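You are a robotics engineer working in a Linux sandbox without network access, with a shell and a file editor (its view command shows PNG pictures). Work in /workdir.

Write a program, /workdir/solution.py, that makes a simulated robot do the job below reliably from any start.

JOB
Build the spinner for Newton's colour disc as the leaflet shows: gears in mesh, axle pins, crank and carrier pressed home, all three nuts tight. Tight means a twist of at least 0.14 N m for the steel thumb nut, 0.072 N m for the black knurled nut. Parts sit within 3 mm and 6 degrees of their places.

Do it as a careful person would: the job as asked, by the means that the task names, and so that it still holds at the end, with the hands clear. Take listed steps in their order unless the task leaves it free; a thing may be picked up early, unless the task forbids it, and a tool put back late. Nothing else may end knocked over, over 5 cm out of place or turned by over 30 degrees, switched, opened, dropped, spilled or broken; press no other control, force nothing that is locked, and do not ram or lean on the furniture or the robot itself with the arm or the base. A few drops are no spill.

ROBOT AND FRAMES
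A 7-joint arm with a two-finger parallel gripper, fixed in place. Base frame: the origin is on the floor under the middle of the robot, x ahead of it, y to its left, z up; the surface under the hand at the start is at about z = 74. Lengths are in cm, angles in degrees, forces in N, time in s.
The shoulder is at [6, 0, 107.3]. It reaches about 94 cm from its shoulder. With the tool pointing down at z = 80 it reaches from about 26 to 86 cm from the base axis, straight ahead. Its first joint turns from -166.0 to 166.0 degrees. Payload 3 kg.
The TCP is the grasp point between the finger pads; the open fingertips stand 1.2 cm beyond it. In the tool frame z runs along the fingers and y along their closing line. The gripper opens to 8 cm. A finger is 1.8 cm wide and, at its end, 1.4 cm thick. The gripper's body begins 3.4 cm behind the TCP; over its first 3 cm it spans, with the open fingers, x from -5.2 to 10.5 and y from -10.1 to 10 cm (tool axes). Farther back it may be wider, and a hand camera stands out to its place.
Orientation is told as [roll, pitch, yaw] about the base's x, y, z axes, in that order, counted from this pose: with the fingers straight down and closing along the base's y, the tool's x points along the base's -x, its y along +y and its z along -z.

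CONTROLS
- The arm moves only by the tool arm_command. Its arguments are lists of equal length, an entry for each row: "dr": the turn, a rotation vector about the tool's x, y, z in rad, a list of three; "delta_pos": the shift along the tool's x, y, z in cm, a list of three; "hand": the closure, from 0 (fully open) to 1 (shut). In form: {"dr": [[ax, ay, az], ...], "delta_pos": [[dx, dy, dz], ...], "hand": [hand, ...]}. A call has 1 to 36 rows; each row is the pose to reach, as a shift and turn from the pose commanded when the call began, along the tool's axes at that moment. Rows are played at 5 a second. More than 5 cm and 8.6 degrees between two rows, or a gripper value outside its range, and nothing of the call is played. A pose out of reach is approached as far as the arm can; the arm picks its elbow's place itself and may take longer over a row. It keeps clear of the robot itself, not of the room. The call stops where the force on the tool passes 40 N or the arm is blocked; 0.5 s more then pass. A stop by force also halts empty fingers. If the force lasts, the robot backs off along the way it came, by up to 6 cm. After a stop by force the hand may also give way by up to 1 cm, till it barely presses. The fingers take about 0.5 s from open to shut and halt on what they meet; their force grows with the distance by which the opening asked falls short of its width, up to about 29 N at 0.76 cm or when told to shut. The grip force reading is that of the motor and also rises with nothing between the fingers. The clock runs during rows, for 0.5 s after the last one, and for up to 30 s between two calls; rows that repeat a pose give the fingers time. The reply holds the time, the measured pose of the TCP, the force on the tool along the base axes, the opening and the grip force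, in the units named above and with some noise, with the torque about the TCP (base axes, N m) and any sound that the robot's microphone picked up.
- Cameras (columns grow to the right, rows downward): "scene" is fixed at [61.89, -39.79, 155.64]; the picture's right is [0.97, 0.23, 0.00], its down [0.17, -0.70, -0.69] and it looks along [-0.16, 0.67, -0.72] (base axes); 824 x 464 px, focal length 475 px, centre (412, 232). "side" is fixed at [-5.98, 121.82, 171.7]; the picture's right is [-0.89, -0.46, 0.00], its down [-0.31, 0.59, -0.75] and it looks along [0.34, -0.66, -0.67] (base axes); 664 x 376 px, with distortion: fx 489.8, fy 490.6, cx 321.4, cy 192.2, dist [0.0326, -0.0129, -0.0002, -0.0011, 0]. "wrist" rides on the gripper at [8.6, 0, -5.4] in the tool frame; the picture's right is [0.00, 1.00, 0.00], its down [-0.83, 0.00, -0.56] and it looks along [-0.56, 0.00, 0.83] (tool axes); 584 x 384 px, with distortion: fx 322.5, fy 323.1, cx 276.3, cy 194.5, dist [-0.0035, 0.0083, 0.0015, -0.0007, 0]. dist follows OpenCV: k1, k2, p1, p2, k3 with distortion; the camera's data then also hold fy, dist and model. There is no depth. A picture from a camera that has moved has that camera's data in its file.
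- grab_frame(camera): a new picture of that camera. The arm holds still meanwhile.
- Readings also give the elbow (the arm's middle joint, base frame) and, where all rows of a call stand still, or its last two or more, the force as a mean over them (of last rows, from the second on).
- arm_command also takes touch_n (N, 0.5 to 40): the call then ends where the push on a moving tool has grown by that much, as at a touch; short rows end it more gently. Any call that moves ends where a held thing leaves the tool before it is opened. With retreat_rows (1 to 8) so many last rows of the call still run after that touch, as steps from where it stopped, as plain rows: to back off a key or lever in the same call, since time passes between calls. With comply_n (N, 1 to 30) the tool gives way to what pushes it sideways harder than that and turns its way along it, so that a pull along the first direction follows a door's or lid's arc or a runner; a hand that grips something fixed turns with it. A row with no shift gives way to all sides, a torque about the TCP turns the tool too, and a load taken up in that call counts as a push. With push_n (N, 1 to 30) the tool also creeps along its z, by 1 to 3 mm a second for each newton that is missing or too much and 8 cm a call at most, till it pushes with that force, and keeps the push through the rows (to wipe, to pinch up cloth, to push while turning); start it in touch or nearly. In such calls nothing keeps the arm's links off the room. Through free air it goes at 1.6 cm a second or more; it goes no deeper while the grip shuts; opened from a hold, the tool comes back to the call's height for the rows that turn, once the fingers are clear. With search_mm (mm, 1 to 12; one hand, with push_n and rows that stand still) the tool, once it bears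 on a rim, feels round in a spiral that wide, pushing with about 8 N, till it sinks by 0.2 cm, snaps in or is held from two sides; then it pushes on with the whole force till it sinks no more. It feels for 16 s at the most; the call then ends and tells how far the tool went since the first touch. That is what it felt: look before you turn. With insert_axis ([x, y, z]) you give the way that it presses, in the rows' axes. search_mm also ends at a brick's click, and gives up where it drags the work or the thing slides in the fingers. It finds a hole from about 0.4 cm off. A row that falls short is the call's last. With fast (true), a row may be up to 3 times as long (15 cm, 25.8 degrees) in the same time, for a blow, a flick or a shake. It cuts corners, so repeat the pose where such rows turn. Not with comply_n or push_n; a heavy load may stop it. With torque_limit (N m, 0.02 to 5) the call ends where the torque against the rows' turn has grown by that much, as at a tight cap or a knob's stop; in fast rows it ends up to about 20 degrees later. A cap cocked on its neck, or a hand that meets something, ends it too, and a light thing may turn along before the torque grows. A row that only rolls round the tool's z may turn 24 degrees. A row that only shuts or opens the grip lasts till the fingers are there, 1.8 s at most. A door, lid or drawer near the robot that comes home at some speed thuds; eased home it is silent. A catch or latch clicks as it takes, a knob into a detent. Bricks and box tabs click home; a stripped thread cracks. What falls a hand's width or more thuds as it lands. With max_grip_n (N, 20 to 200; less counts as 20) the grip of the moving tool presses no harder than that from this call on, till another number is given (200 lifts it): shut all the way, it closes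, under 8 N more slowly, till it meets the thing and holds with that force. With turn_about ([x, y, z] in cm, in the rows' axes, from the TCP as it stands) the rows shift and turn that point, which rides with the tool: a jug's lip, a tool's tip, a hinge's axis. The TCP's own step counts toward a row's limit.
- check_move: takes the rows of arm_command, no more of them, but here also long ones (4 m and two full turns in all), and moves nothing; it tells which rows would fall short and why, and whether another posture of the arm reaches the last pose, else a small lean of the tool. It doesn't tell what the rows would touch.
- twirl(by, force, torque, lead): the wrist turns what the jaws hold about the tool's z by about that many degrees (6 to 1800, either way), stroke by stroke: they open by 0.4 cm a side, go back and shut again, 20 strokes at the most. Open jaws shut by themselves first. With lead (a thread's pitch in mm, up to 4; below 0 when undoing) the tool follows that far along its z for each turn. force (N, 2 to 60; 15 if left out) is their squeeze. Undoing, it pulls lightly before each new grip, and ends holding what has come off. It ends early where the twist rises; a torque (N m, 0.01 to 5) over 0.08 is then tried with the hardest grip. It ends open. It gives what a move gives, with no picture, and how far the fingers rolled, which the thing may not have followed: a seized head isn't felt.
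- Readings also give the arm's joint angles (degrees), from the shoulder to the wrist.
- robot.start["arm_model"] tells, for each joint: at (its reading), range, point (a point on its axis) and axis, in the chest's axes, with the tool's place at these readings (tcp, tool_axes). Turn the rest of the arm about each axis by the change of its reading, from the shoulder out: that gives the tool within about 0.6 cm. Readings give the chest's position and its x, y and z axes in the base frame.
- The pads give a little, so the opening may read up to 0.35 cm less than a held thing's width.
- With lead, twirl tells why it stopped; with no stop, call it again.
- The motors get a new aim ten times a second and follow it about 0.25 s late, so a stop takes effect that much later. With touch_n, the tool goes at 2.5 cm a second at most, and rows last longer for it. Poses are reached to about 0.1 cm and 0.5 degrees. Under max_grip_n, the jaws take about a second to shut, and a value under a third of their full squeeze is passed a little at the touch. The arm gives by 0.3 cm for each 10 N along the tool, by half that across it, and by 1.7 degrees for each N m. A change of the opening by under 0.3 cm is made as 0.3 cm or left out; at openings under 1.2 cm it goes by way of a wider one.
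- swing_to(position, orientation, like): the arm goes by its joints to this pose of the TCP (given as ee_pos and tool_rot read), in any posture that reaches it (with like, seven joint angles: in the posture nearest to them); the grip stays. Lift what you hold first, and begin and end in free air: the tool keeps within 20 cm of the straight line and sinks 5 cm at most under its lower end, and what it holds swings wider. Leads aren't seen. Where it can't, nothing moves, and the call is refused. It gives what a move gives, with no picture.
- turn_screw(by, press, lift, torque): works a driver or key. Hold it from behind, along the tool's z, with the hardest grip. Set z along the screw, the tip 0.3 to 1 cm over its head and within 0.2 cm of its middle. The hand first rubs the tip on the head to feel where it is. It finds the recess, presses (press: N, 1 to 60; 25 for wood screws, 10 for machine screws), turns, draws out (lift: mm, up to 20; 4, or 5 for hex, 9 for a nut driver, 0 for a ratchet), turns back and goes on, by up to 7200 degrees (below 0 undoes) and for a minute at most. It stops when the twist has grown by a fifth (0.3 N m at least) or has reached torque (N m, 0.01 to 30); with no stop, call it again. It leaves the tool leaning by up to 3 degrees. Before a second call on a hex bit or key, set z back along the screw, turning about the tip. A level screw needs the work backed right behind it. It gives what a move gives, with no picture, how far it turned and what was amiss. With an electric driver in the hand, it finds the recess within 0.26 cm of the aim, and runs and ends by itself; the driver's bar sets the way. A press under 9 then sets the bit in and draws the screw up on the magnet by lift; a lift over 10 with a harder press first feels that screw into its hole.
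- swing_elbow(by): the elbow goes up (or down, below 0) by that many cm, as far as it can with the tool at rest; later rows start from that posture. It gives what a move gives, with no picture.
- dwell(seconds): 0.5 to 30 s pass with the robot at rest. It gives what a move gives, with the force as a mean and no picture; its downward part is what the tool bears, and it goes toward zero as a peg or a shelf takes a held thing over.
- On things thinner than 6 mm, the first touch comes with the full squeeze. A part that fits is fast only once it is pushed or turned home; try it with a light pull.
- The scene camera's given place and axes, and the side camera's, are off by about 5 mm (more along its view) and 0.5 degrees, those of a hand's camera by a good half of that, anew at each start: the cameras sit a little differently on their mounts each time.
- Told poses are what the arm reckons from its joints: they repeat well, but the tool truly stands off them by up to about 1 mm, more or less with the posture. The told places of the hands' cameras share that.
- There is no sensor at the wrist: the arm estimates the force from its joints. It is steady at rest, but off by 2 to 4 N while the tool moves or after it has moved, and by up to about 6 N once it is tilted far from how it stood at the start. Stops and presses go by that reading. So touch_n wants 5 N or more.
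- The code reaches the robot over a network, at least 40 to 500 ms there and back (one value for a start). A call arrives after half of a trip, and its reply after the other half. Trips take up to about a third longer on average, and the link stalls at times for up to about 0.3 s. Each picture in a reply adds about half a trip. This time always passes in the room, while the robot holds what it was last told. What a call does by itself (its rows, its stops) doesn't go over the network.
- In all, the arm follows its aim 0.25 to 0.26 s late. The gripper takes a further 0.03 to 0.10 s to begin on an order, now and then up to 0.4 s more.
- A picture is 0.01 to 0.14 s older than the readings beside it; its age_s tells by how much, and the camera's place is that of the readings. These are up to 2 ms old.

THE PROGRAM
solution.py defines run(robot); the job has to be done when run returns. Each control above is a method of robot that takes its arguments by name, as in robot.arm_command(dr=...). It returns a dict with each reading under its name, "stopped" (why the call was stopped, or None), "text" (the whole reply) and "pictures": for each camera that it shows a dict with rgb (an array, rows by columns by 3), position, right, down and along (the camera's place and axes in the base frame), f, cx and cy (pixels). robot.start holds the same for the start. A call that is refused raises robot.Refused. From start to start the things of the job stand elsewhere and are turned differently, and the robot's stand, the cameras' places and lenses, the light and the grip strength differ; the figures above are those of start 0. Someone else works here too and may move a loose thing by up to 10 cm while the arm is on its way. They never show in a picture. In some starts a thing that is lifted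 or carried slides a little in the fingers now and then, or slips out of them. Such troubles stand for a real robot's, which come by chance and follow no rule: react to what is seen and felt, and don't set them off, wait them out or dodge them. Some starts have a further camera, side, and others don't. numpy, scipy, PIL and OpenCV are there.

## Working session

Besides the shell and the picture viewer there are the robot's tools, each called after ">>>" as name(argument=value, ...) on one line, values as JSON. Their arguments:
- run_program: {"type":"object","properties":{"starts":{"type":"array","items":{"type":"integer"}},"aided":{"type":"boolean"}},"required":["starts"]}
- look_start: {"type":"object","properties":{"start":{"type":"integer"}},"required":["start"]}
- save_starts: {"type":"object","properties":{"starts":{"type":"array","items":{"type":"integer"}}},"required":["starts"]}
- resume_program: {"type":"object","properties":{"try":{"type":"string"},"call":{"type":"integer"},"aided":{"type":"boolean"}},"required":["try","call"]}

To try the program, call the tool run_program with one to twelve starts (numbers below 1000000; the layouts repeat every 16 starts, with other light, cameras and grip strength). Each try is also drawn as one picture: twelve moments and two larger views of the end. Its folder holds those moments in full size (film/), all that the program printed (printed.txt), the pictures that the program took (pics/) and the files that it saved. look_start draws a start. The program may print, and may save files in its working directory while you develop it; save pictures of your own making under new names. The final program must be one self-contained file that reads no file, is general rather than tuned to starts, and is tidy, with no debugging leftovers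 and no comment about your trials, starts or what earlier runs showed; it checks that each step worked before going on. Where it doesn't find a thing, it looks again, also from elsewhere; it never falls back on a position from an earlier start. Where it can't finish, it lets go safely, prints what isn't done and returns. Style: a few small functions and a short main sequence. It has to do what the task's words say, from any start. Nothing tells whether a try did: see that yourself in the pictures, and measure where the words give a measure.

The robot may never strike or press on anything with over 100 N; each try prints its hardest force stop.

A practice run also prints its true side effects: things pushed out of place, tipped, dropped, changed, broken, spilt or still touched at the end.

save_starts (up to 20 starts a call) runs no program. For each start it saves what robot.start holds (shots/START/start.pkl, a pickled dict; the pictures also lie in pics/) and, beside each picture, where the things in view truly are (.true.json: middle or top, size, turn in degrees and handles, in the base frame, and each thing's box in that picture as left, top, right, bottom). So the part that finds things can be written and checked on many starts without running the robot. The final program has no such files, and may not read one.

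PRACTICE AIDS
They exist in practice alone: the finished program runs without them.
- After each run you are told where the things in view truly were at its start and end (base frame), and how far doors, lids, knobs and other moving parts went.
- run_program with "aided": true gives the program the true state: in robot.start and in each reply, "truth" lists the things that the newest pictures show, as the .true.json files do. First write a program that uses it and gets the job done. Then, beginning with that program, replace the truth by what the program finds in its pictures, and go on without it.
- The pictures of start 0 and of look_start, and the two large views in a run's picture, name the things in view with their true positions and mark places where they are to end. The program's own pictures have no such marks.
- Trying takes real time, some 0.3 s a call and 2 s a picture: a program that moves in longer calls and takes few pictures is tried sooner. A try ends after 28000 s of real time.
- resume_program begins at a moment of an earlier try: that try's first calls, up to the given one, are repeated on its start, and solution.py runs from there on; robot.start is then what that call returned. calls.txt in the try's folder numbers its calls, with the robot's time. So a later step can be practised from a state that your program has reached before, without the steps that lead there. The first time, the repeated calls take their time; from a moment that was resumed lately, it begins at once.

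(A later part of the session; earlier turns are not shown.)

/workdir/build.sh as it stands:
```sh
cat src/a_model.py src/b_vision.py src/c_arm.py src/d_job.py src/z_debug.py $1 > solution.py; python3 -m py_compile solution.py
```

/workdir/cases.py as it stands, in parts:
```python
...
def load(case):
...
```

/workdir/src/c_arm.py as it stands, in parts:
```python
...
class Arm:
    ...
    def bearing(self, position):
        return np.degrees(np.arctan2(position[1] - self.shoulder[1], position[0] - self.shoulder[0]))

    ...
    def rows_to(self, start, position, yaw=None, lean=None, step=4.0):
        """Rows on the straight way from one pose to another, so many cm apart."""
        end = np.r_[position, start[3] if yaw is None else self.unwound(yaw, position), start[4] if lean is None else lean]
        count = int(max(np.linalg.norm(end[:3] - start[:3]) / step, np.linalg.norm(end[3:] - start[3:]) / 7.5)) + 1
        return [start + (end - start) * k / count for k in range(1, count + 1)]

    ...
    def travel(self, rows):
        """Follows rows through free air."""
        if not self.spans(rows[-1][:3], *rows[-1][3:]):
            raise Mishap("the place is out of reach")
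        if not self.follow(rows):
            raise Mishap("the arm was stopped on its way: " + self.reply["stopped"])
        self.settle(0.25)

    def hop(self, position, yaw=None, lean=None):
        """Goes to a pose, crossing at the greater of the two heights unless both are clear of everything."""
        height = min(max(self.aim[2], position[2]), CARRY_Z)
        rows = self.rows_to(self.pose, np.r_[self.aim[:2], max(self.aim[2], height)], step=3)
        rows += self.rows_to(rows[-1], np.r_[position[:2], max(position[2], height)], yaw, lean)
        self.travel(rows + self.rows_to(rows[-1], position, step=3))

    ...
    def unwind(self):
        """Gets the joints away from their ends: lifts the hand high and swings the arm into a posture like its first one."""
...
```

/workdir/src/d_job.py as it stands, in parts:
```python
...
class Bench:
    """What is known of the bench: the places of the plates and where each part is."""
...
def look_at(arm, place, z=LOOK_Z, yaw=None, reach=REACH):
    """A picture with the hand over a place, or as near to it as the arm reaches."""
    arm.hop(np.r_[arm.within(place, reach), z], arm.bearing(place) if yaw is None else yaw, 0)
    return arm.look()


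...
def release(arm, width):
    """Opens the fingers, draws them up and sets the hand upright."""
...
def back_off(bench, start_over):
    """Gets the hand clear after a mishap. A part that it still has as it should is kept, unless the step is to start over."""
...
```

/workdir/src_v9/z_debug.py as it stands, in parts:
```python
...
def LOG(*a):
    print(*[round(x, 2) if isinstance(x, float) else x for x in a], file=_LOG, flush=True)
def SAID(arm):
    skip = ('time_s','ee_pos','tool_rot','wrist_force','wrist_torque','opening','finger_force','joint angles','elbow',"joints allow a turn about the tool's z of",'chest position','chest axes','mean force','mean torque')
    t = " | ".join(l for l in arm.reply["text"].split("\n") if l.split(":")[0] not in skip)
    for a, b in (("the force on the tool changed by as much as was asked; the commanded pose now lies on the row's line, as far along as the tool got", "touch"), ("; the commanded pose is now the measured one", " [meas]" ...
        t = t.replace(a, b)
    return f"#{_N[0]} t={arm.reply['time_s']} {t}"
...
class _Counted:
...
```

```bash
cd /workdir && cat src/z_debug.py && cat x10.py && cat final.py && sh build.sh && timeout 500 python3 mock.py 3 2>&1 | tail -5
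```

```text
np.set_printoptions(precision=2, suppress=True, linewidth=200)
import pickle as _pk, base64 as _b64
_LOG = open("log.txt", "w")
_N = [0]
def LOG(*a):
    print(*[round(x, 2) if isinstance(x, float) else x for x in a], file=_LOG, flush=True)
def SAID(arm):
    skip = ('time_s','ee_pos','tool_rot','wrist_force','wrist_torque','opening','finger_force','joint angles','elbow',"joints allow a turn about the tool's z of",'chest position','chest axes','mean force','mean torque')
    t = " | ".join(l for l in arm.reply["text"].split("\n") if l.split(":")[0] not in skip)
    for a, b in (("the force on the tool changed by as much as was asked; the commanded pose now lies on the row's line, as far along as the tool got", "touch"), ("; the commanded pose is now the measured one", " [meas]"), ("the tool went since the first touch", "went"), ("stopped in row", "stop")):
        t = t.replace(a, b)
    return f"#{_N[0]} t={arm.reply['time_s']} {t}"
def TRUTH(bench, part):
    names = {"spacer": "orange spacer", "blue gear": "blue double gear", "yellow gear": "yellow double gear", "bridge": "bridge bar", "bush": "flanged bush", "thumb nut": "steel thumb nut", "crank": "red crank"}
    things = bench.arm.reply.get("truth") or getattr(bench.robot, "last_truth", None) or []
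    things = things.get("things", []) if isinstance(things, dict) else things
    return " TRUE " + " ".join(f"{t['centre']} tilt {t['tilt']}" for t in things if names.get(part.name, part.name) in t["name"]) if things else ""
Hold.__repr__ = lambda s: f"hold({s.offset},{s.below:.2f},{s.turn:.1f})"
class _Counted:
    def __init__(s, r): s._r = r; s.start = r.start; s.Refused = r.Refused; s.last_truth = None
    def __getattr__(s, k):
        f = getattr(s._r, k)
        def call(**kw):
            _N[0] += 1
            out = f(**kw)
            if k == "grab_frame": s.last_truth = out.get("truth")
            return out
        return call
def _enc(x):
    if isinstance(x, Part): return ("P", PARTS.index(x)) if x in PARTS else ("N", x.name)
    if isinstance(x, Plate): return ("L", PLATES.index(x))
    if isinstance(x, dict): return {_enc(k): _enc(v) for k, v in x.items()}
    if isinstance(x, list): return [_enc(v) for v in x]
    if isinstance(x, Hold): return ("H", _enc(dict(x.__dict__)))
    return x
def _dec(x):
    if isinstance(x, tuple) and len(x) == 2 and isinstance(x[0], str) and x[0] == "P": return PARTS[x[1]]
    if isinstance(x, tuple) and len(x) == 2 and isinstance(x[0], str) and x[0] == "H": return Hold(**_dec(x[1]))
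    if isinstance(x, tuple) and len(x) == 2 and isinstance(x[0], str) and x[0] == "L": return PLATES[x[1]]
    if isinstance(x, dict): return {_dec(k): _dec(v) for k, v in x.items()}
    if isinstance(x, list): return [_dec(v) for v in x]
    return x
def MARK(bench, name):
    st = dict(n=_N[0], bench={k: _enc(v) for k, v in bench.__dict__.items() if k not in ("robot", "arm", "views", "tried")},
              arm={k: v for k, v in bench.arm.__dict__.items() if k not in ("robot", "reply")})
    _pk.dump(st, open(f"state_{_N[0]:04d}.pkl", "wb"))
    LOG(f"== {name} #{_N[0]} t={bench.arm.reply['time_s']}")
def RESTORE(robot, blob):
    st = _pk.loads(_b64.b64decode(blob))
    _N[0] = st["n"]
    bench = Bench.__new__(Bench); arm = Arm.__new__(Arm)
    bench.robot = arm.robot = _Counted(robot); bench.arm = arm
    bench.__dict__.update({k: _dec(v) for k, v in st["bench"].items()}); arm.__dict__.update(st["arm"])
    arm.reply = robot.start
    return bench
_run, _fit = run, fit
def fit(bench, part):
    MARK(bench, part.name)
    return _fit(bench, part)
def run(robot):
    try:
        _run(_Counted(robot))
    except Exception:
        import traceback; LOG(traceback.format_exc()[-1500:]); print("CRASH")

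_play = Arm.play
def play_drop(self, rows, **o):
    f = getattr(self, "drop_in", None)
    if f is None or o or not (rows[-1][2] > CARRY_Z - 0.1 and len(rows) > 3): return _play(self, rows, **o)
    self.drop_in, n = None, int(f * (len(rows) - 1.5))
    total, rows = len(rows), (list(rows) + [rows[-1]] * 3)[:n + 3]
    self.call(self.robot.arm_command, dr=[Rotation.from_matrix(self.aim_axes.T @ tool_axes(*row[3:])).as_rotvec().tolist() for row in rows],
              delta_pos=[((row[:3] - self.aim) @ self.aim_axes).tolist() for row in rows], hand=[1.0] * n + [1 - (self.opening + 0.9) / 8] * (len(rows) - n))
    heard = SAID(self); self.aim_here(); _play(self, [self.pose]); self.opening = 0.0
    LOG("  DROPPED at", rows[n][:3], n, "of", total, heard)
    self.reply["stopped"] = "dropped on purpose"
    return False
Arm.play = play_drop
_pick = pick
def pick(bench, part):
    _pick(bench, part)
    arm, hold = bench.arm, bench.hold
    f = bench.__dict__.setdefault("plan", {}).pop(PARTS.index(part), None)
    arm.drop_in = f if f is None or f < 1 else None
    if f is not None and f >= 1:
        seat, z = bench.seat_of(part)
        if part is BRIDGE:
            spots = [bench.spot(BASE, 0, side * 8.0) for side in (-1, 1)]
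            spot = max(spots, key=lambda s: min(p.gap(bench.places[p], at(s, line((-12, 0, 0), (12, 0, 0))[:, :3])[:, :2]) for p in PLATES[1:]) - 10 * (arm.distance(s) > REACH - 1))
            tcp = np.r_[spot[:2], BASE_Z + 3.2]
        else:
            tcp = np.r_[bench.spot(BASE, part.seat[0] - np.sign(part.seat[0]) * 2.4, 0)[:2], BASE_Z + 8.2 + hold.below - part.bottom]
        yaw = bench.best_yaw(tcp, seat[2] + np.array([0, 180]), part.width + 1.2, part)
        axes, origin = hold.frame
        carry(bench, part, part.body @ axes.T + origin, np.r_[tcp[:2], CARRY_Z], yaw)
        arm.move(tcp if part is BRIDGE or part in (CARRIER, CRANK) else tcp - 2.2 * UP, step=0.5, touch_n=7)
        arm.grip(arm.opening + 1.0); arm.move(np.r_[arm.aim[:2], CARRY_Z]); arm.grip(0); arm.opening = 0.0
        LOG("  DROPPED special at", tcp)
        raise Mishap("dropped on purpose")
_assemble = assemble
def assemble(bench):
    rng = np.random.default_rng(int(abs(sum(bench.robot.start["pictures"]["scene"]["position"])) * 1000) + int(1000 * abs(bench.arm.mount[0])))
    first = rng.choice([0, 0, 7, 7, 10])
    bench.plan = {k: round(float(rng.random() ** 1.5), 2) for k in range(18) if k >= first and rng.random() < (0.5 if k in (10, 12, 13, 14, 15, 17) else 0.15)}
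    bench.plan[int(rng.choice([9, 9, 9, 11, 13, 14, 15]))] = 1
    LOG("PLAN", bench.plan)
    _assemble(bench)
_search = search
def search(bench, part):
    n = bench.__dict__.setdefault("searched", {}); n[part.name] = n.get(part.name, 0) + 1
    if n[part.name] > 5 or bench.arm.reply["time_s"] > 5000: raise Trouble("dev limit")
    return _search(bench, part)
import ast,re
s=''.join(open(f'/workdir/src/{n}.py').read() for n in ('a_model','b_vision','c_arm','d_job'))
s=''.join(l for l in s.splitlines(True) if not l.strip().startswith('LOG('))
assert not re.search(r'\b(LOG|SAID|TRUTH|MARK)\b|open\(',s)
open('/workdir/solution.py','w').write(s); tree=ast.parse(s)
for fn in ast.walk(tree):
    if isinstance(fn,ast.FunctionDef):
        names=[n for n in ast.walk(fn) if isinstance(n,ast.Name)]; loads={n.id for n in names if isinstance(n.ctx,ast.Load)}
        un={n.id for n in names if isinstance(n.ctx,ast.Store)}|{a.arg for a in fn.args.args}
        un=un-loads-{'_','self'}
        if un: print('unused in',fn.name,un)
for n in re.findall(r'^\s*def (\w+)|^([A-Z_]+) =',s,re.M):
    n=n[0] or n[1]
    if len(re.findall(r'\b'+n+r'\b',s))<2: print('unused',n)
print(len(s.splitlines()),'lines; longest',max(map(len,s.splitlines())))
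All parts are fitted and the three nuts are tight.
robot s 981 pics 89 cpu 29
```

```bash
cd /workdir && ls runs | tail -15 && grep -n "set down" -A6 runs/030_start136*/log.txt | head -40 | cut -c1-260; grep -n "set down" -A6 runs/030_start139*/log.txt | head -30 | cut -c1-260
```

```text
028_start121
028_start122
028_start123
028_start124
028_start127
030_start128
030_start130
030_start131
030_start133
030_start135
030_start136
030_start137
030_start139
030_start140
030_start143
307:  set down False [23.59 60.74 78.26] yaw -30 lean -45 3.26 [4.02]
308-  lower [ 0.03 -0.02  0.07] [ 0.6 -1.5  2.7] #616 t=1582.0 stop 11: touch
309-    gear board [-0.01 -0.03 -0.08] 0.96 of 0.82
310-    gear board [ 0.05 -0.05  0.03] 0.98 of 0.44
311-    gear board [-0.05  0.08  0.04] 0.97 of 0.46
312-    examine [26.42 61.99 19.5 ] | 0: +2.20 0.59 | 63: +2.20 0.29 | 119: +2.20 0.62  TRUE 
313-  way up 14.67 -52.28 True
--
326:  set down False [23.6  60.74 78.31] yaw -30 lean -45 3.26 [5.57]
327-  lower [-0.   -0.01 -0.11] [0.2 0.3 0.7] #653 t=1709.9 stop 11: touch
328-    gear board [-0.   -0.06 -0.06] 0.91 of 0.82
329-    gear board [ 0.05 -0.01 -0.03] 0.99 of 0.42
330-    gear board [-0.05  0.07  0.07] 0.95 of 0.46
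331-    examine [24.76 63.42 66.  ] | 0: +2.20 0.58 | 63: +2.20 0.29 | 119: +2.20 0.58  TRUE 
332-  way up -inf -7.53 True
--
345:  set down False [23.6  60.75 78.27] yaw -30 lean -45 3.26 [4.56]
346-  lower [ 0.02  0.   -0.03] [ 0.6 -0.9  0.8] #695 t=1847.7 stop 11: touch
347-    gear board [-0.02 -0.05 -0.06] 0.87 of 0.82
348-    gear board [ 0.05 -0.03 -0.01] 1.00 of 0.42
349-    gear board [-0.03  0.06  0.05] 0.80 of 0.45
350-    examine [26.52 62.03 22.5 ] | 0: +2.20 0.59 | 63: +2.20 0.29 | 119: +2.20 0.61  TRUE 
351-  way up 18.3 -49.2 True
--
364:  set down False [23.59 60.73 78.31] yaw -30 lean -45 3.26 [5.81]
365-  lower [ 0.01  0.05 -0.07] [ 0.9 -1.   0.5] #733 t=1985.0 stop 11: touch
366-  MISHAP the arm did not reach its pose [23.59 60.67 85.38] 7.96 #736 t=1989.2 out of reach, approached as far as the arm can: row 4 (row 4: joint 5, 6 at its end (1 is at the shoulder); short by 1.0 cm and 6.0 degrees)
367-  MISHAP the arm did not reach its pose [23.62 60.43 86.54] 7.96 #739 t=1992.0 out of reach, approached as far as the arm can: row 1 (row 1: joint 5, 6 at its end (1 is at the shoulder); short by 1.2 cm and 6.0 degrees)
368-  MISHAP the arm did not reach its pose [23.57 60.14 87.26] 7.96 #742 t=1996.1 out of reach, approached as far as the arm can: row 1 (row 1: joint 5, 6 at its end (1 is at the shoulder); short by 1.2 cm and 6.0 degrees)
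369-  MISHAP the arm did not reach its pose [23.55 59.82 87.85] 7.96 #745 t=2000.2 out of reach, approached as far as the arm can: row 1 (row 1: joint 5, 6 at its end (1 is at the shoulder); short by 1.2 cm and 6.0 degrees)
370-  MISHAP the arm did not reach its pose [23.58 59.54 88.51] 7.96 #748 t=2004.3 out of reach, approached as far as the arm can: row 1 (row 1: joint 5, 6 at its end (1 is at the shoulder); short by 1.2 cm and 6.0 degrees)
43:  set down True [25.09 46.03 82.12] yaw 46 lean -55 0.7 [25.18]
44-  lower [-0.08  0.04  1.84] [-1.5  2.7  0.8] #85 t=305.7 stop 4: touch
45-  search [-2.   2.   1.9] #86 t=313.1 went: [0.03, 0.26, -1.71] | stop 4: it sank and bears again, or is held from two sides [meas]
46-  lower [0.04 0.3  0.13] [-1.1  1.9 -0.1] #87 t=314.4 stop 3: touch
47-    gear board [-0.01  0.01 -0.01] 0.94 of 0.61
48-  disc spindle seen [ 0.05 -0.06 16.98] 0.60 yaw 45
49-  stock spacer 0.88
--
219:  set down False [13.87 57.88 77.8 ] yaw -30 lean -45 1.87 [-7.]
220-  lower [-0.02 -0.   -0.16] [-1.7  2.1 -0.3] #417 t=997.6 stop 11: touch
221-  MISHAP the arm did not reach its pose [13.83 57.87 82.43] 7.96 #420 t=1001.5 out of reach, approached as far as the arm can: row 1 (row 1: the arm would meet the robot's body; short by 0.3 cm and 2.0 degrees)
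222-  MISHAP the arm did not reach its pose [13.91 57.8  88.62] 7.96 #423 t=1006.5 out of reach, approached as far as the arm can: row 3 (row 3: joint 5, 6 at its end (1 is at the shoulder); short by 0.3 cm and 2.0 degrees)
223-  MISHAP the arm did not reach its pose [13.91 57.65 89.78] 7.96 #426 t=1009.5 out of reach, approached as far as the arm can: row 1 (row 1: joint 5, 6 at its end (1 is at the shoulder); short by 1.1 cm and 6.0 degrees)
224-  MISHAP the arm did not reach its pose [13.95 57.29 90.25] 7.96 #429 t=1013.9 out of reach, approached as far as the arm can: row 1 (row 1: joint 5, 6 at its end (1 is at the shoulder); short by 0.8 cm and 5.0 degrees)
225-  MISHAP the arm did not reach its pose [13.97 57.08 90.89] 7.96 #432 t=1016.8 out of reach, approached as far as the arm can: row 1 (row 1: joint 5, 6 at its end (1 is at the shoulder); short by 0.7 cm and 5.0 degrees)
```

```bash
cd /workdir && sed -n 355,366p runs/030_start136/log.txt | cut -c1-200; sed -n 210,221p runs/030_start139/log.txt | cut -c1-200; tail -3 runs/030_start136/calls.txt | cut -c1-300; python3 - <<'E'
import pickle
s=pickle.load(open('/workdir/shots/0/start.pkl','rb')) if __import__('os').path.exists('/workdir/shots/0/start.pkl') else None
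print(s['joint angles'], s['arm_model'])
E
```

```text
  lay [21.99 62.04 77.84] 99.95 3.33 merit 56 margin 4.3
  lower [-0.    0.01  1.48] [ 0.5 -1.5 -0.3] #713 t=1914.8 stop 16: touch
    gear board [ 0.   -0.01 -0.06] 0.91 of 0.86
    gear board [ 0.04 -0.03 -0.  ] 1.00 of 0.44
    gear board [-0.04  0.03  0.04] 0.99 of 0.45
    examine [ 21.97  62.14 160.5 ] | 0: +2.20 0.46 | 63: +2.20 0.20 | 119: +2.20 0.57  TRUE 
  way up 11.26 84.9 True
  scoop [-0.02 -0.   -0.03] 3.26 of 3.4 yaw 85 lean 45 #729 t=1969.9 
  carry 21 [80 81 81 81 81 81 81 81 81 81 81 81 81 81 81 81 81 81 81 81 82]
  set down False [23.59 60.73 78.31] yaw -30 lean -45 3.26 [5.81]
  lower [ 0.01  0.05 -0.07] [ 0.9 -1.   0.5] #733 t=1985.0 stop 11: touch
  MISHAP the arm did not reach its pose [23.59 60.67 85.38] 7.96 #736 t=1989.2 out of reach, approached as far as the arm can: row 4 (row 4: joint 5, 6 at its end (1 is at the shoulder); short by 1.0 
== bush #399 t=936.3
  SEARCH bush [13.92 59.22] 54 76.45 [ 17.97  51.27 225.  ] 0.75
    gear board [-0.17 -0.19 -0.13] 0.84 of 0.60
    gear board [ 0.19  0.09 -0.02] 0.95 of 0.50
    gear board [-0.09  0.05  0.14] 0.96 of 0.44
    examine [18.04 51.34  0.  ] | 0: +1.80 0.72 | 90: +2.20 0.34 | 54: +2.20 0.39 | 180: +2.20 0.66  TRUE [18.1, 51.4, 76.9] tilt 180 [74.7, 0.3, 76.9] tilt 0
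  way up 22.26 100.0 True
  scoop [ 0.   -0.02 -0.02] 1.87 of 2.0 yaw 100 lean 45 #413 t=981.8 
  carry 22 [82 82 82 82 82 82 82 82 81 81 81 81 81 81 81 80 80 80 80 80 80 82]
  set down False [13.87 57.88 77.8 ] yaw -30 lean -45 1.87 [-7.]
  lower [-0.02 -0.   -0.16] [-1.7  2.1 -0.3] #417 t=997.6 stop 11: touch
  MISHAP the arm did not reach its pose [13.83 57.87 82.43] 7.96 #420 t=1001.5 out of reach, approached as far as the arm can: row 1 (row 1: the arm would meet the robot's body; short by 0.3 cm and 2.
798 2053.8 s arm_command
799 2054.7 s arm_command
800 2055.5 s arm_command
[66.6, -33.9, 0.2, 148.5, 0.0, 65.4, 66.6] {'at': [66.63, -33.87, 0.19, 148.5, 0.0, 65.44, 66.63], 'range': [[-164.0, 164.0], [-99.0, 99.0], [-164.0, 164.0], [6.0, 174.0], [-164.0, 164.0], [-33.0, 179.0], [-209.0, 119.0]], 'point': [[6.0, 0.0, 0.0], [6.0, 0.0, 0.0], [-0.99, -16.16, 26.24], [1.71, -9.87, 30.84], [16.84, 25.37, 22.33], [16.84, 25.37, 22.33], [20.32, 33.43, 11.61]], 'axis': [[0.0, 0.0, 1.0], [-0.9179, 0.3967, 0.0], [-0.2211, -0.5115, 0.8303], [-0.919, 0.3942, -0.0018], [0.359, 0.8351, -0.4169], [-0.919, 0.3942, -0.0018], [0.0011, -0.002, -1.0]], 'slides': [False, False, False, False, False, False, False], 'tcp': [20.33, 33.41, 1.61], 'tool_axes': [[-1.0, -0.0026, -0.0011], [-0.0026, 1.0, -0.002], [0.0011, -0.002, -1.0]]}
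```

```bash
cd /workdir && cat > x11.py <<'E'

def run(robot):
    robot = _Counted(robot)
    bench = Bench(robot); arm = bench.arm
    J = lambda: np.round(arm.reply["joint angles"]).astype(int)
    try:
        for z, a, b, y0, y1 in ((90, (18.04, 51.34), (13.87, 57.88), 100, -30), (90, (18.04, 51.34), (13.87, 57.88), 100, -45), (90, (21.97, 62.14), (23.6, 60.73), 85, -30),
                                (90, (21.97, 62.14), (23.6, 60.73), 150, -60), (90, (18.04, 51.34), (13.87, 57.88), 100, -30)):
            a, b = np.r_[a, z], np.r_[b, z]
            try:
                look_at(arm, a, z + 2, arm.bearing(a) + 165); LOG("look", J())
                arm.hop(a, arm.bearing(a) + y0, 45); LOG("a", J())
                arm.travel(arm.rows_to(arm.pose, b, arm.bearing(b) + y1, -45, step=2.5)); LOG("b", J())
                release(arm, 3); LOG("released", J(), arm.position)
            except Mishap as m:
                LOG("MISHAP", m, J(), arm.position, arm.reply["tool_rot"], SAID(arm))
                try:
                    back_off(bench, False); LOG("backed", J(), arm.position, arm.pose)
                except Mishap as m:
                    LOG("MISHAP2", m, J(), arm.position, arm.reply["tool_rot"], SAID(arm))
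        arm.hop(np.r_[a[:2], 92], arm.bearing(a) + 170, 30); LOG("before", J(), arm.pose)
        arm.unwind(); LOG("unwound", J(), arm.position, arm.pose, SAID(arm))
        look_at(arm, a, z + 2, arm.bearing(a) - 90); LOG("look", J(), arm.position - arm.aim)
    except Exception:
        import traceback; LOG(traceback.format_exc()[-1500:]); print("CRASH")
E
sh build.sh x11.py
```

```text
(no output)
```

>>> run_program(starts=[139], aided=true)

```text
start 139: the program ran to its end; ended at 140 s after 51 calls; force stops 0; side effects: none; picture: runs/031_start139/film.png
truly, at the start (base frame, cm): spinner base middle [62.2, 37.1, 78.6], turned -148.0 degrees; pillar middle [61.3, 12.4, 78.5], turned -132.0 degrees; flanged bush middle [70.2, 4.3, 76.9], turned -132.0 degrees; pillar middle [65.8, 8.3, 78.5], turned -132.0 degrees; flanged bush middle [74.7, 0.3, 76.9], turned -132.0 degrees; orange spacer middle [19.6, 50.9, 76.7], turned -127.0 degrees; crank spindle middle [15.3, 63.5, 79.1], turned -37.0 degrees; disc spindle middle [44.6, 51.8, 75.2], turned -168.0 degrees; blue double gear middle [28.9, 53.3, 77.9], turned -37.0 degrees; yellow double gear middle [22.7, 59.2, 77.9], turned -37.0 degrees; bridge bar middle [29.0, 67.6, 77.5], turned -37.0 degrees; colour disc middle [79.5, 10.8, 77.8], turned -132.0 degrees; axle pin middle [10.0, 58.1, 78.0], turned -127.0 degrees; steel thumb nut middle [57.0, 7.5, 76.9], turned -132.0 degrees; axle pin middle [14.8, 54.5, 78.0], turned -127.0 degrees; steel thumb nut middle [61.4, 3.5, 76.9], turned -132.0 degrees
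truly, at the end (base frame, cm): spinner base middle [62.2, 37.1, 78.6], turned -148.0 degrees; pillar middle [61.3, 12.4, 78.5], turned -132.0 degrees; flanged bush middle [70.2, 4.3, 76.9], turned -132.0 degrees; pillar middle [65.8, 8.3, 78.5], turned -132.0 degrees; flanged bush middle [74.7, 0.3, 76.9], turned -132.0 degrees; orange spacer middle [19.6, 50.9, 76.7], turned -127.0 degrees; crank spindle middle [15.3, 63.5, 79.1], turned -37.0 degrees; disc spindle middle [44.6, 51.8, 75.2], turned -168.0 degrees; blue double gear middle [28.9, 53.3, 77.9], turned -37.0 degrees; yellow double gear middle [22.7, 59.2, 77.9], turned -37.0 degrees; bridge bar middle [29.0, 67.6, 77.5], turned -37.0 degrees; colour disc middle [79.5, 10.8, 77.8], turned -132.0 degrees; axle pin middle [10.0, 58.1, 78.0], turned -127.0 degrees; steel thumb nut middle [57.0, 7.5, 76.9], turned -132.0 degrees; axle pin middle [14.8, 54.5, 78.0], turned -127.0 degrees; steel thumb nut middle [61.4, 3.5, 76.9], turned -132.0 degrees
```

```bash
cd /workdir && cut -c1-330 runs/031_start139/log.txt
```

```text
look [  64   10   13  131   -4   40 -162]
a [ 83  16   5 128 -60  57 -44]
b [120  30 -21 128  74 -25 -27]
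MISHAP the arm did not reach its pose [ 88   8  -6 114   1  59  -1] [ 13.91  57.76 104.04] [-0.1, 0.1, 82.4] #10 t=28.9 
backed [ 86  13  -4 118   1  50  -1] [13.9  57.77 96.89] [13.91 57.76 97.   82.4   0.  ]
look [  65   10   12  132   -3   39 -163]
a [ 89  16   0 128 -59  56 -44]
b [  13   74   85  132 -124   90  112]
released [ 13  82  98 111 -79  95  88] [13.83 57.9  96.99]
look [  14   83   92  100  -83   90 -126]
a [ 36  71  76  93 -98 113 -38]
b [   4   77   83  126 -130   77   96]
released [ 12  82  97 101 -81  96  70] [23.57 60.71 96.93]
look [  14   82   91  100  -82   89 -126]
a [   7   75   81  124 -129   74  -83]
b [  17   76   84  117 -120  101  118]
released [ 12  81  96 101 -80  94  99] [23.58 60.71 96.9 ]
look [  -1   81   94  125  -80   88 -118]
a [ 18  63  83 126 -98 106 -36]
b [   6   78   84  136 -132   80   99]
released [ 13  80  98 112 -78  93  73] [13.8  57.85 97.01]
before [ -12   80   90  142 -113   70 -110] [ 18.04  51.34  92.   246.8   30.  ]
unwound [ 74  -2   3 125   0  57   0] [ 18.01  51.31 104.03] [ 18.01  51.31 104.03  76.9    0.  ] #49 t=135.8 
look [ 78   9  -1 131   0  39  90] [0.01 0.06 0.01]
```

```bash
cd /workdir && cat src/a_model.py
```

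```text
"""Builds the spinner for Newton's colour disc, step by step as the leaflet shows.

Lengths are in cm, angles in degrees. A place is (x, y, yaw) in the robot's base frame.
Heights of parts are counted from the top of the board or base that they stand on.
"""
import copy
import functools
import itertools
from dataclasses import dataclass

import cv2
import numpy as np
from scipy import ndimage
from scipy.optimize import least_squares
from scipy.spatial import KDTree
from scipy.spatial.transform import Rotation

TABLE_Z = 74.0
BOARD_Z = TABLE_Z + 2.2
BASE_Z = TABLE_Z + 2.7
FINGERTIP = 1.25            # beyond the TCP
UP = np.array([0.0, 0.0, 1.0])


class Trouble(Exception):
    """The job can't go on."""


class Mishap(Trouble):
    """A step went wrong and can be tried anew."""


# ---------------------------------------------------------------- shapes of the kit

def turned(points, yaw):
    """Points (x, y or x, y, z) turned about the vertical."""
    out = np.array(points, float)
    c, s = np.cos(np.radians(yaw)), np.sin(np.radians(yaw))
    out[..., :2] = out[..., :2] @ np.array([[c, s], [-s, c]])
    return out


def at(place, points, z=0.0):
    """Points (x, y, z) of a thing's own frame in the base frame."""
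    return turned(points, place[2]) + [place[0], place[1], z]


def wrap(angle, period=360.0):
    return (angle + period / 2) % period - period / 2


def ring(radius, z, x=0.0, y=0.0):
    """An outline is an array of rows: a point and the direction of the edge there."""
    a = np.linspace(0, 2 * np.pi, int(np.clip(50 * radius, 16, 90)), endpoint=False)
    return np.c_[x + radius * np.cos(a), y + radius * np.sin(a), z + 0 * a, -np.sin(a), np.cos(a), 0 * a]


def line(start, end, step=0.3):
    start, way = np.array(start, float), np.subtract(end, start)
    count = max(2, int(np.linalg.norm(way) / step))
    points = start + way * (np.arange(count)[:, None] + 0.5) / count
    return np.c_[points, np.tile(way / np.linalg.norm(way), (count, 1))]


def box(half_x, half_y, z, y=0.0, step=0.3):
    corners = [(-half_x, y - half_y, z), (half_x, y - half_y, z), (half_x, y + half_y, z), (-half_x, y + half_y, z)]
    return np.vstack([line(corners[k - 1], corners[k], step) for k in range(4)])


def teeth(count, z):
    """The flanks of a gear's teeth, with a tooth along x."""
    pitch = 0.1 * count
    foot = 0.175 if count > 20 else 0.135
    flanks = np.vstack([line((pitch + r0, side * w0, z), (pitch + r1, side * w1, z), 0.1) for side in (-1, 1)
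                        for r0, w0, r1, w1 in ((-0.2, foot, 0.0, 0.13), (0.0, 0.13, 0.14, 0.07))])
    return np.vstack([np.c_[turned(flanks[:, :3], a), turned(flanks[:, 3:], a)] for a in np.arange(count) * 360 / count])


GREY, WOOD, GREEN = (130, 132, 130), (155, 120, 85), (38, 60, 50)
BLACK, STEEL, WHITE, BRASS = (38, 37, 40), (115, 115, 118), (175, 172, 170), (135, 105, 40)
RED, ORANGE, YELLOW, BLUE, MOTLEY = (145, 40, 36), (190, 98, 36), (165, 130, 30), (34, 60, 115), (90, 80, 90)
STUD_X, SPINDLE_X, PIN_X = 11.0, 6.06, 2.02


@dataclass
class Face:
    """What a thing shows from above."""
    z: float
    outline: np.ndarray
    skin: np.ndarray            # points that show its colour
    colour: tuple
    period: float = 0.0         # the turn after which it repeats
    skirt: np.ndarray = None    # the lower rim of its wall
    bore: float = 0.0
    gaps = None                 # lines along which it has no edge
    blur = 0.0                  # the size of details that are to be overlooked
    grain = 0.15                # the largest cells in which its own details still show

    def seen_from(self, eye):
        """The outline, with the side of the lower rim that faces an eye in the thing's own frame."""
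        if self.skirt is None:
            return self.outline
        rim = self.skirt[:, :2]
        return np.vstack([self.outline, self.skirt[((eye[:2] - rim) * rim).sum(1) > 0]])


def round_face(z, radius, bore, wall, colour):
    outline = np.vstack([ring(radius, z), ring(bore, z)]) if bore else ring(radius, z)
    return Face(z, outline, ring((radius + max(bore, 0.3)) / 2, z), colour, 0, ring(radius, z - wall) if wall else None, bore)


def gear_face(count, z, wall, colour):
    return Face(z, teeth(count, z), ring(0.1 * count - 0.45, z), colour, 360 / count, teeth(count, z - wall) if wall else None)


def bridge_face(z):
    holes = [ring(r, z, side * x) for side in (-1, 1) for x, r in ((PIN_X, 0.32), (SPINDLE_X, 0.63), (STUD_X, 0.33))]
    skin = np.vstack([line((-12, y, z), (12, y, z), 1.0) for y in (-1, 1)])
    return Face(z, np.vstack([box(12.3, 1.4, z)] + holes), skin, STEEL, 180)


def crank_face(z):
    nose = ring(0.88, z)
    sides = [line((-3.6, y, z), (0, y, z), 0.2) for y in (-0.88, 0.88)]
    return Face(z, np.vstack([nose[nose[:, 0] > 0]] + sides), line((-2.2, 0, z), (0.5, 0, z)), RED, 360, ring(0.88, 0))


def disc_face(z):
    hub = round_face(z, 1.15, 0.3, 0, BLACK)
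    return Face(z, np.vstack([hub.outline, ring(4.9, z - 0.87)]), hub.skin, BLACK)


@dataclass(eq=False)
class Plate:
    """A board or the base."""
    name: str
    half: tuple         # half its length and width
    z: float            # its top in the base frame
    colour: tuple
    handles: list       # the studs or pegs (x, y, width, height of the TCP) by which it can be slid
    marks: tuple = ()   # outlines printed on it
    patches: tuple = ()  # and their colours (x, y, radius, colour)

    @property
    def face(self):
        skin = box(self.half[0] - 0.6, self.half[1] - 0.3, 0, step=1.0)
        return Face(0, np.vstack([box(*self.half, 0, step=0.5), *self.marks]), skin, self.colour)

    @property
    def top(self):
        """Points all over its top and along its edge."""
        x, y = np.meshgrid(*[np.linspace(-h, h, int(2 * h) + 1) for h in self.half])
        return np.vstack([np.c_[x.ravel(), y.ravel(), 0 * x.ravel()], box(*self.half, 0)[:, :3]])

    def margin(self, place, points):
        """How far inside the edge of the plate at a place the outermost of some points (x, y) is."""
        return (self.half - abs(turned(points - place[:2], -place[2]))).min()

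    def gap(self, place, points):
        """The least distance of points (x, y) from the plate at a place; 0 where one is over it."""
        return np.linalg.norm(np.maximum(abs(turned(points - place[:2], -place[2])) - self.half, 0), axis=-1).min()


BASE = Plate("base", (14, 6), BASE_Z, GREEN, [(-STUD_X, 0, 0.6, 3.7), (STUD_X, 0, 0.6, 3.7)],
             (box(5.0, 0.91, 0, y=-4.59, step=0.2), *(ring(r, 0, x) for x in (-SPINDLE_X, SPINDLE_X) for r in (1.03, 1.52))),
             ((-SPINDLE_X, 0, 1.4, RED), (SPINDLE_X, 0, 1.4, WHITE), *((x, -4.6, 0.9, (160, 135, 80)) for x in np.arange(-4, 4.1, 0.5))))
GEAR_BOARD = Plate("gear board", (13, 14), BOARD_Z, WOOD, [(0, -2, 2.4, 1.45)])
NUT_BOARD = Plate("nut board", (12.5, 14), BOARD_Z, WOOD, [(-3, -4, 0.5, 1.45)])
PLATES = [BASE, GEAR_BOARD, NUT_BOARD]
STUDS = [(-STUD_X, 0.3, 0, 6.6), (STUD_X, 0.3, 0, 6.6)]


@dataclass(eq=False)
class Part:
    name: str
    board: Plate
    home: tuple         # its place on the board
    face: Face
    bulk: list          # the upright cylinders (x, radius, bottom, top) that it fills
    width: float        # where it is gripped
    grip_z: float       # the height of the TCP in the grip
    seat: tuple         # its place along the base, and how much higher it sits there than on the board
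    travel: float       # the way from first touch to seat
    play: float = 0.35  # how far from its place on the board it may be

    @property
    def bottom(self):
        return self.bulk[0][2]

    @property
    def top(self):
        return max(top for x, _, _, top in self.bulk if abs(x) < 1)

    @property
    def body(self):
        """Points all over it."""
        return np.vstack(solids(self.bulk, (0, 0, 0), 0))

    def poses(self):
        """The ways in which it can rest on a floor, upright first."""
        return [Pose(self, *way) for way in [(0, [self.grip_z]), *FALLS.get(self.name, [])]]

    def leaning(self):
        """The ways in which it can rest with one end on an edge."""
        return [Pose(self, tip, FALLS[self.name][0][1]) for tip in LEANS.get(self.name, [])]


def gear(name, home, colour, seat, travel):
    return Part(name, GEAR_BOARD, home, gear_face(28, 1.6, 0.8, colour), [(0, 3, 0.8, 1.6), (0, 1.4, 1.6, 2.7)], 2.65, 2.97, seat, travel)


def spindle(name, home, face, radius, grip_z, seat):
    bulk = [(0, 0.4, -1.7, 0), (0, 0.7, 0, face.z - 0.85), (0, radius, face.z - 0.85, face.z), (0, 0.4, face.z, 7.6)]
    return Part(name, GEAR_BOARD, home, face, bulk, 0.8, grip_z, (seat, 0), 1.7)


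PINS = [Part("axle pin", GEAR_BOARD, (x, -10.5), round_face(1.2, 0.7, 0, 1.2, STEEL),
             [(0, 0.3, -1.6, 0), (0, 0.7, 0, 1.2), (0, 0.3, 1.2, 5.15)], 0.6, 2.55, (seat, 0), 1.6)
        for x, seat in ((-3.5, PIN_X), (-9.5, -PIN_X))]
DISC_SPINDLE = spindle("disc spindle", (9, -10.5), gear_face(12, 2.05, 0.85, WHITE), 1.4, 4.7, SPINDLE_X)
SPACER = Part("spacer", GEAR_BOARD, (2.5, -10.5), round_face(0.95, 0.7, 0.33, 0.95, ORANGE), [(0, 0.7, 0, 1)], 1.4, 1.4, (-PIN_X, 1.2), 3.95)
BLUE_GEAR = gear("blue gear", (8.5, -3), BLUE, (PIN_X, 0.4), 3.95)
YELLOW_GEAR = gear("yellow gear", (0, -2), YELLOW, (-PIN_X, 1.4), 2.95)
CRANK_SPINDLE = spindle("crank spindle", (-8.5, -3), gear_face(28, 3.95, 0.85, RED), 3.0, 5.4, -SPINDLE_X)
PILLARS = [Part("pillar", NUT_BOARD, (x, -4), round_face(4.6, 0.8, 0.33, 4.6, BLACK), [(0, 0.8, 0, 4.6)], 1.6, 3.7, (seat, 0), 6.6)
           for x, seat in ((-9, STUD_X), (-3, -STUD_X))]
BRIDGE = Part("bridge", GEAR_BOARD, (0, 8.5), bridge_face(1.6), [(x, 1.5, 1.0, 1.6) for x in np.linspace(-11, 11, 15)],
              2.8, 1.6, (0, 3.6), 3.0, play=1.5)
BUSHES = [Part("bush", NUT_BOARD, (x, -4), round_face(1.35, 1.0, 0.41, 0.8, BRASS), [(0, 0.6, 0, 0.55), (0, 1, 0.55, 1.35)],
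               2.0, 1.92, (seat, 4.65), 2.95) for x, seat in ((3, SPINDLE_X), (9, -SPINDLE_X))]
THUMB_NUTS = [Part("thumb nut", NUT_BOARD, (x, -10.5), round_face(1.38, 1.1, 0.32, 1.38, STEEL), [(0, 0.6, 0, 0.45), (0, 1.08, 0.45, 1.4)],
                   2.2, 1.65, (seat, 5.2), 1.4) for x, seat in ((-9, STUD_X), (-3, -STUD_X))]
CRANK = Part("crank", NUT_BOARD, (-6.4, 3.5), crank_face(2.05),
             [(0, 0.9, 0, 2.05), *((x, 0.89, 1.3, 2.05) for x in (-1.2, -2.4, -3.5)), (-3.5, 0.8, 2.05, 4.5)], 1.8, 2.0, (-SPINDLE_X, 6.2), 1.4)
CARRIER = Part("carrier", NUT_BOARD, (-7.5, 10), round_face(2.2, 1.7, 0, 0.6, WHITE),
               [(0, 0.9, 0, 1.6), (0, 1.7, 1.6, 2.2), (0, 0.3, 2.2, 4.7)], 0.55, 3.55, (SPINDLE_X, 6.2), 1.4)
DISC = Part("colour disc", NUT_BOARD, (5.5, 7), disc_face(2.18), [(0, 5, 1.0, 1.3), (0, 1.15, 1.3, 2.2)],
            2.3, 2.65, (SPINDLE_X, 7.4), 2.5)
BLACK_NUT = Part("black nut", NUT_BOARD, (6, -10.5), round_face(1.38, 1.3, 0.32, 1.38, BLACK), [(0, 0.6, 0, 0.45), (0, 1.28, 0.45, 1.4)],
                 2.6, 1.65, (SPINDLE_X, 9.6), 1.4)
PARTS = [*PINS, DISC_SPINDLE, SPACER, BLUE_GEAR, YELLOW_GEAR, CRANK_SPINDLE, *PILLARS, BRIDGE, *BUSHES, *THUMB_NUTS,
         CRANK, CARRIER, DISC, BLACK_NUT]
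MATES = {BLUE_GEAR: (DISC_SPINDLE, DISC_SPINDLE.face), YELLOW_GEAR: (BLUE_GEAR, gear_face(12, 2.7, 0, BLUE)),
         CRANK_SPINDLE: (YELLOW_GEAR, gear_face(12, 2.7, 0, YELLOW))}
# how parts come to rest after a fall: the angle by which they are tipped over, and where along the axis they are gripped then
FALLS = {"axle pin": [(96, [2.4, 4.4, 3.7])],
         "disc spindle": [(100, [3.6, 4.8, 6.1])],
         "spacer": [(90, [0.8])],
         "crank spindle": [(62, [5.6, 6.1]), (125, [0.6, 6.1])],
         "pillar": [(90, [2.3, 1.0, 3.1])],
         "bush": [(90, [1.1]), (54, [1.1]), (180, [0.9])],
         "thumb nut": [(90, [1.0]), (180, [0.9])],
         "crank": [(21, [1.9], 180), (90, [3.4], 90, -3.5), (90, [3.4], -90, -3.5), (146, [1.2])],
         "carrier": [(63, [3.55]), (119, [1.9])],
         "black nut": [(90, [1.0]), (180, [0.9])]}
LEANS = {"axle pin": [55, 75, 115, 133], "disc spindle": [62, 80, 120], "crank spindle": [42, 85, 105], "pillar": [45, 67]}


class Pose:
    """The face of a part that is spun about its axis and tipped over towards x; its origin is on the floor, under the first grip."""

    def __init__(self, part, tip, grips, spin=0, grip_x=0):
        self.part, self.tip, self.colour = part, tip, part.face.colour
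        self.axes = Rotation.from_euler("zy", [spin, tip], degrees=True).as_matrix()
        self.grips = np.array([(grip_x, 0, z) for z in grips])
        self.width = 2 * max(r for x, r, low, top in part.bulk if x == grip_x and low <= grips[0] <= top) if tip else part.width
        self.lift = -((part.body - self.grips[0]) @ self.axes[2]).min()
        self.z = self.lift if tip else part.face.z - part.bottom
        self.by_face = tip < 30 and part not in (*PINS, *MATES)
        self.period = 360 if tip % 180 else part.face.period * self.by_face
        self.blur = 0.28 * (part in (BLUE_GEAR, YELLOW_GEAR))
        self.grain = 0.07 if self.by_face and part is DISC_SPINDLE else Face.grain
        faint = part in (DISC_SPINDLE, *MATES, BRIDGE) or tip == 90 and part.top < 1.5
        self.full = 0.74 if faint else 1.0      # teeth, long edges and short walls never match in full
        self.outline = self.seen_from(np.array([0, 1, 100]))
        x, radius, bottom, top = max(part.bulk, key=lambda cylinder: cylinder[1])
        wall = np.vstack([ring(0.8 * radius, z)[:, :3] for z in np.linspace(bottom, top, 5)[1:-1]])
        self.skin = self.laid(part.face.skin if self.by_face else wall[wall[:, :2] @ self.axes[2, :2] > -0.01] + [x, 0, 0])
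        beyond = [line((0, y, end + 0.4 * way), (0, y, end + 2.4 * way), 0.2)
                  for y in (-0.25, 0.25) for end, way in ((part.bottom, -1), (part.top, 1))]
        self.gaps = self.laid(np.vstack(beyond)) if part.bottom < 0 and not self.by_face else None

    def laid(self, rows):
        """Points or outline rows of the upright part, in this pose."""
        points = (rows[..., :3] - self.grips[0]) @ self.axes.T + self.lift * UP
        return np.c_[points, rows[:, 3:] @ self.axes.T] if rows.shape[-1] > 3 else points

    def seen_from(self, eye):
        """The walls and rims that an eye sees; on a shaft it is the edges of the gleam that show, on a gear the pitch circle."""
        part, sight = self.part, (eye - self.z * UP) @ self.axes
        if self.by_face:
            return self.laid(part.face.seen_from(sight))
        sight /= np.linalg.norm(sight)
        across = np.cross(UP, sight) / np.linalg.norm(sight[:2])
        bulk = [(x, min(radius, 2.8), bottom, top) for x, radius, bottom, top in part.bulk]
        rows = [ring(part.face.bore, part.top if sight[2] > 0 else part.bottom)] if part.face.bore and abs(sight[2]) > 0.3 else []
        for x, radius, bottom, top in bulk:
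            aside = across * radius * (0.6 if radius < 0.5 else 1)
            rows += [line([x, 0, bottom] + side * aside, [x, 0, top] + side * aside, 0.15) for side in (-1, 1)]
            for rim, facing in ((ring(radius, bottom, x), sight[2] < 0), (ring(radius, top, x), sight[2] > 0)):
                rows.append(rim[facing | (np.cross(rim[:, 3:], UP) @ sight > 0)][::2])
        rows = np.vstack(rows)
        xs, ys, zs = np.moveaxis(rows[:, None, :3] + np.linspace(0.1, 6, 30)[:, None] * sight, -1, 0)
        hidden = [(np.hypot(xs - x, ys) < radius) & (bottom < zs) & (zs < top) for x, radius, bottom, top in bulk if radius > 0.5]
        return self.laid(rows[~np.any(hidden, axis=(0, 2))])


def solids(bulk, place, z):
    """For each cylinder of a thing at its place, points on its rims, wall and top."""
    return [np.vstack([at(place, ring(r, height, x)[::3, :3], z)
                       for r, height in [(radius / 2, top)] + [(radius, h) for h in np.linspace(bottom, top, 6)]])
            for x, radius, bottom, top in bulk]
```

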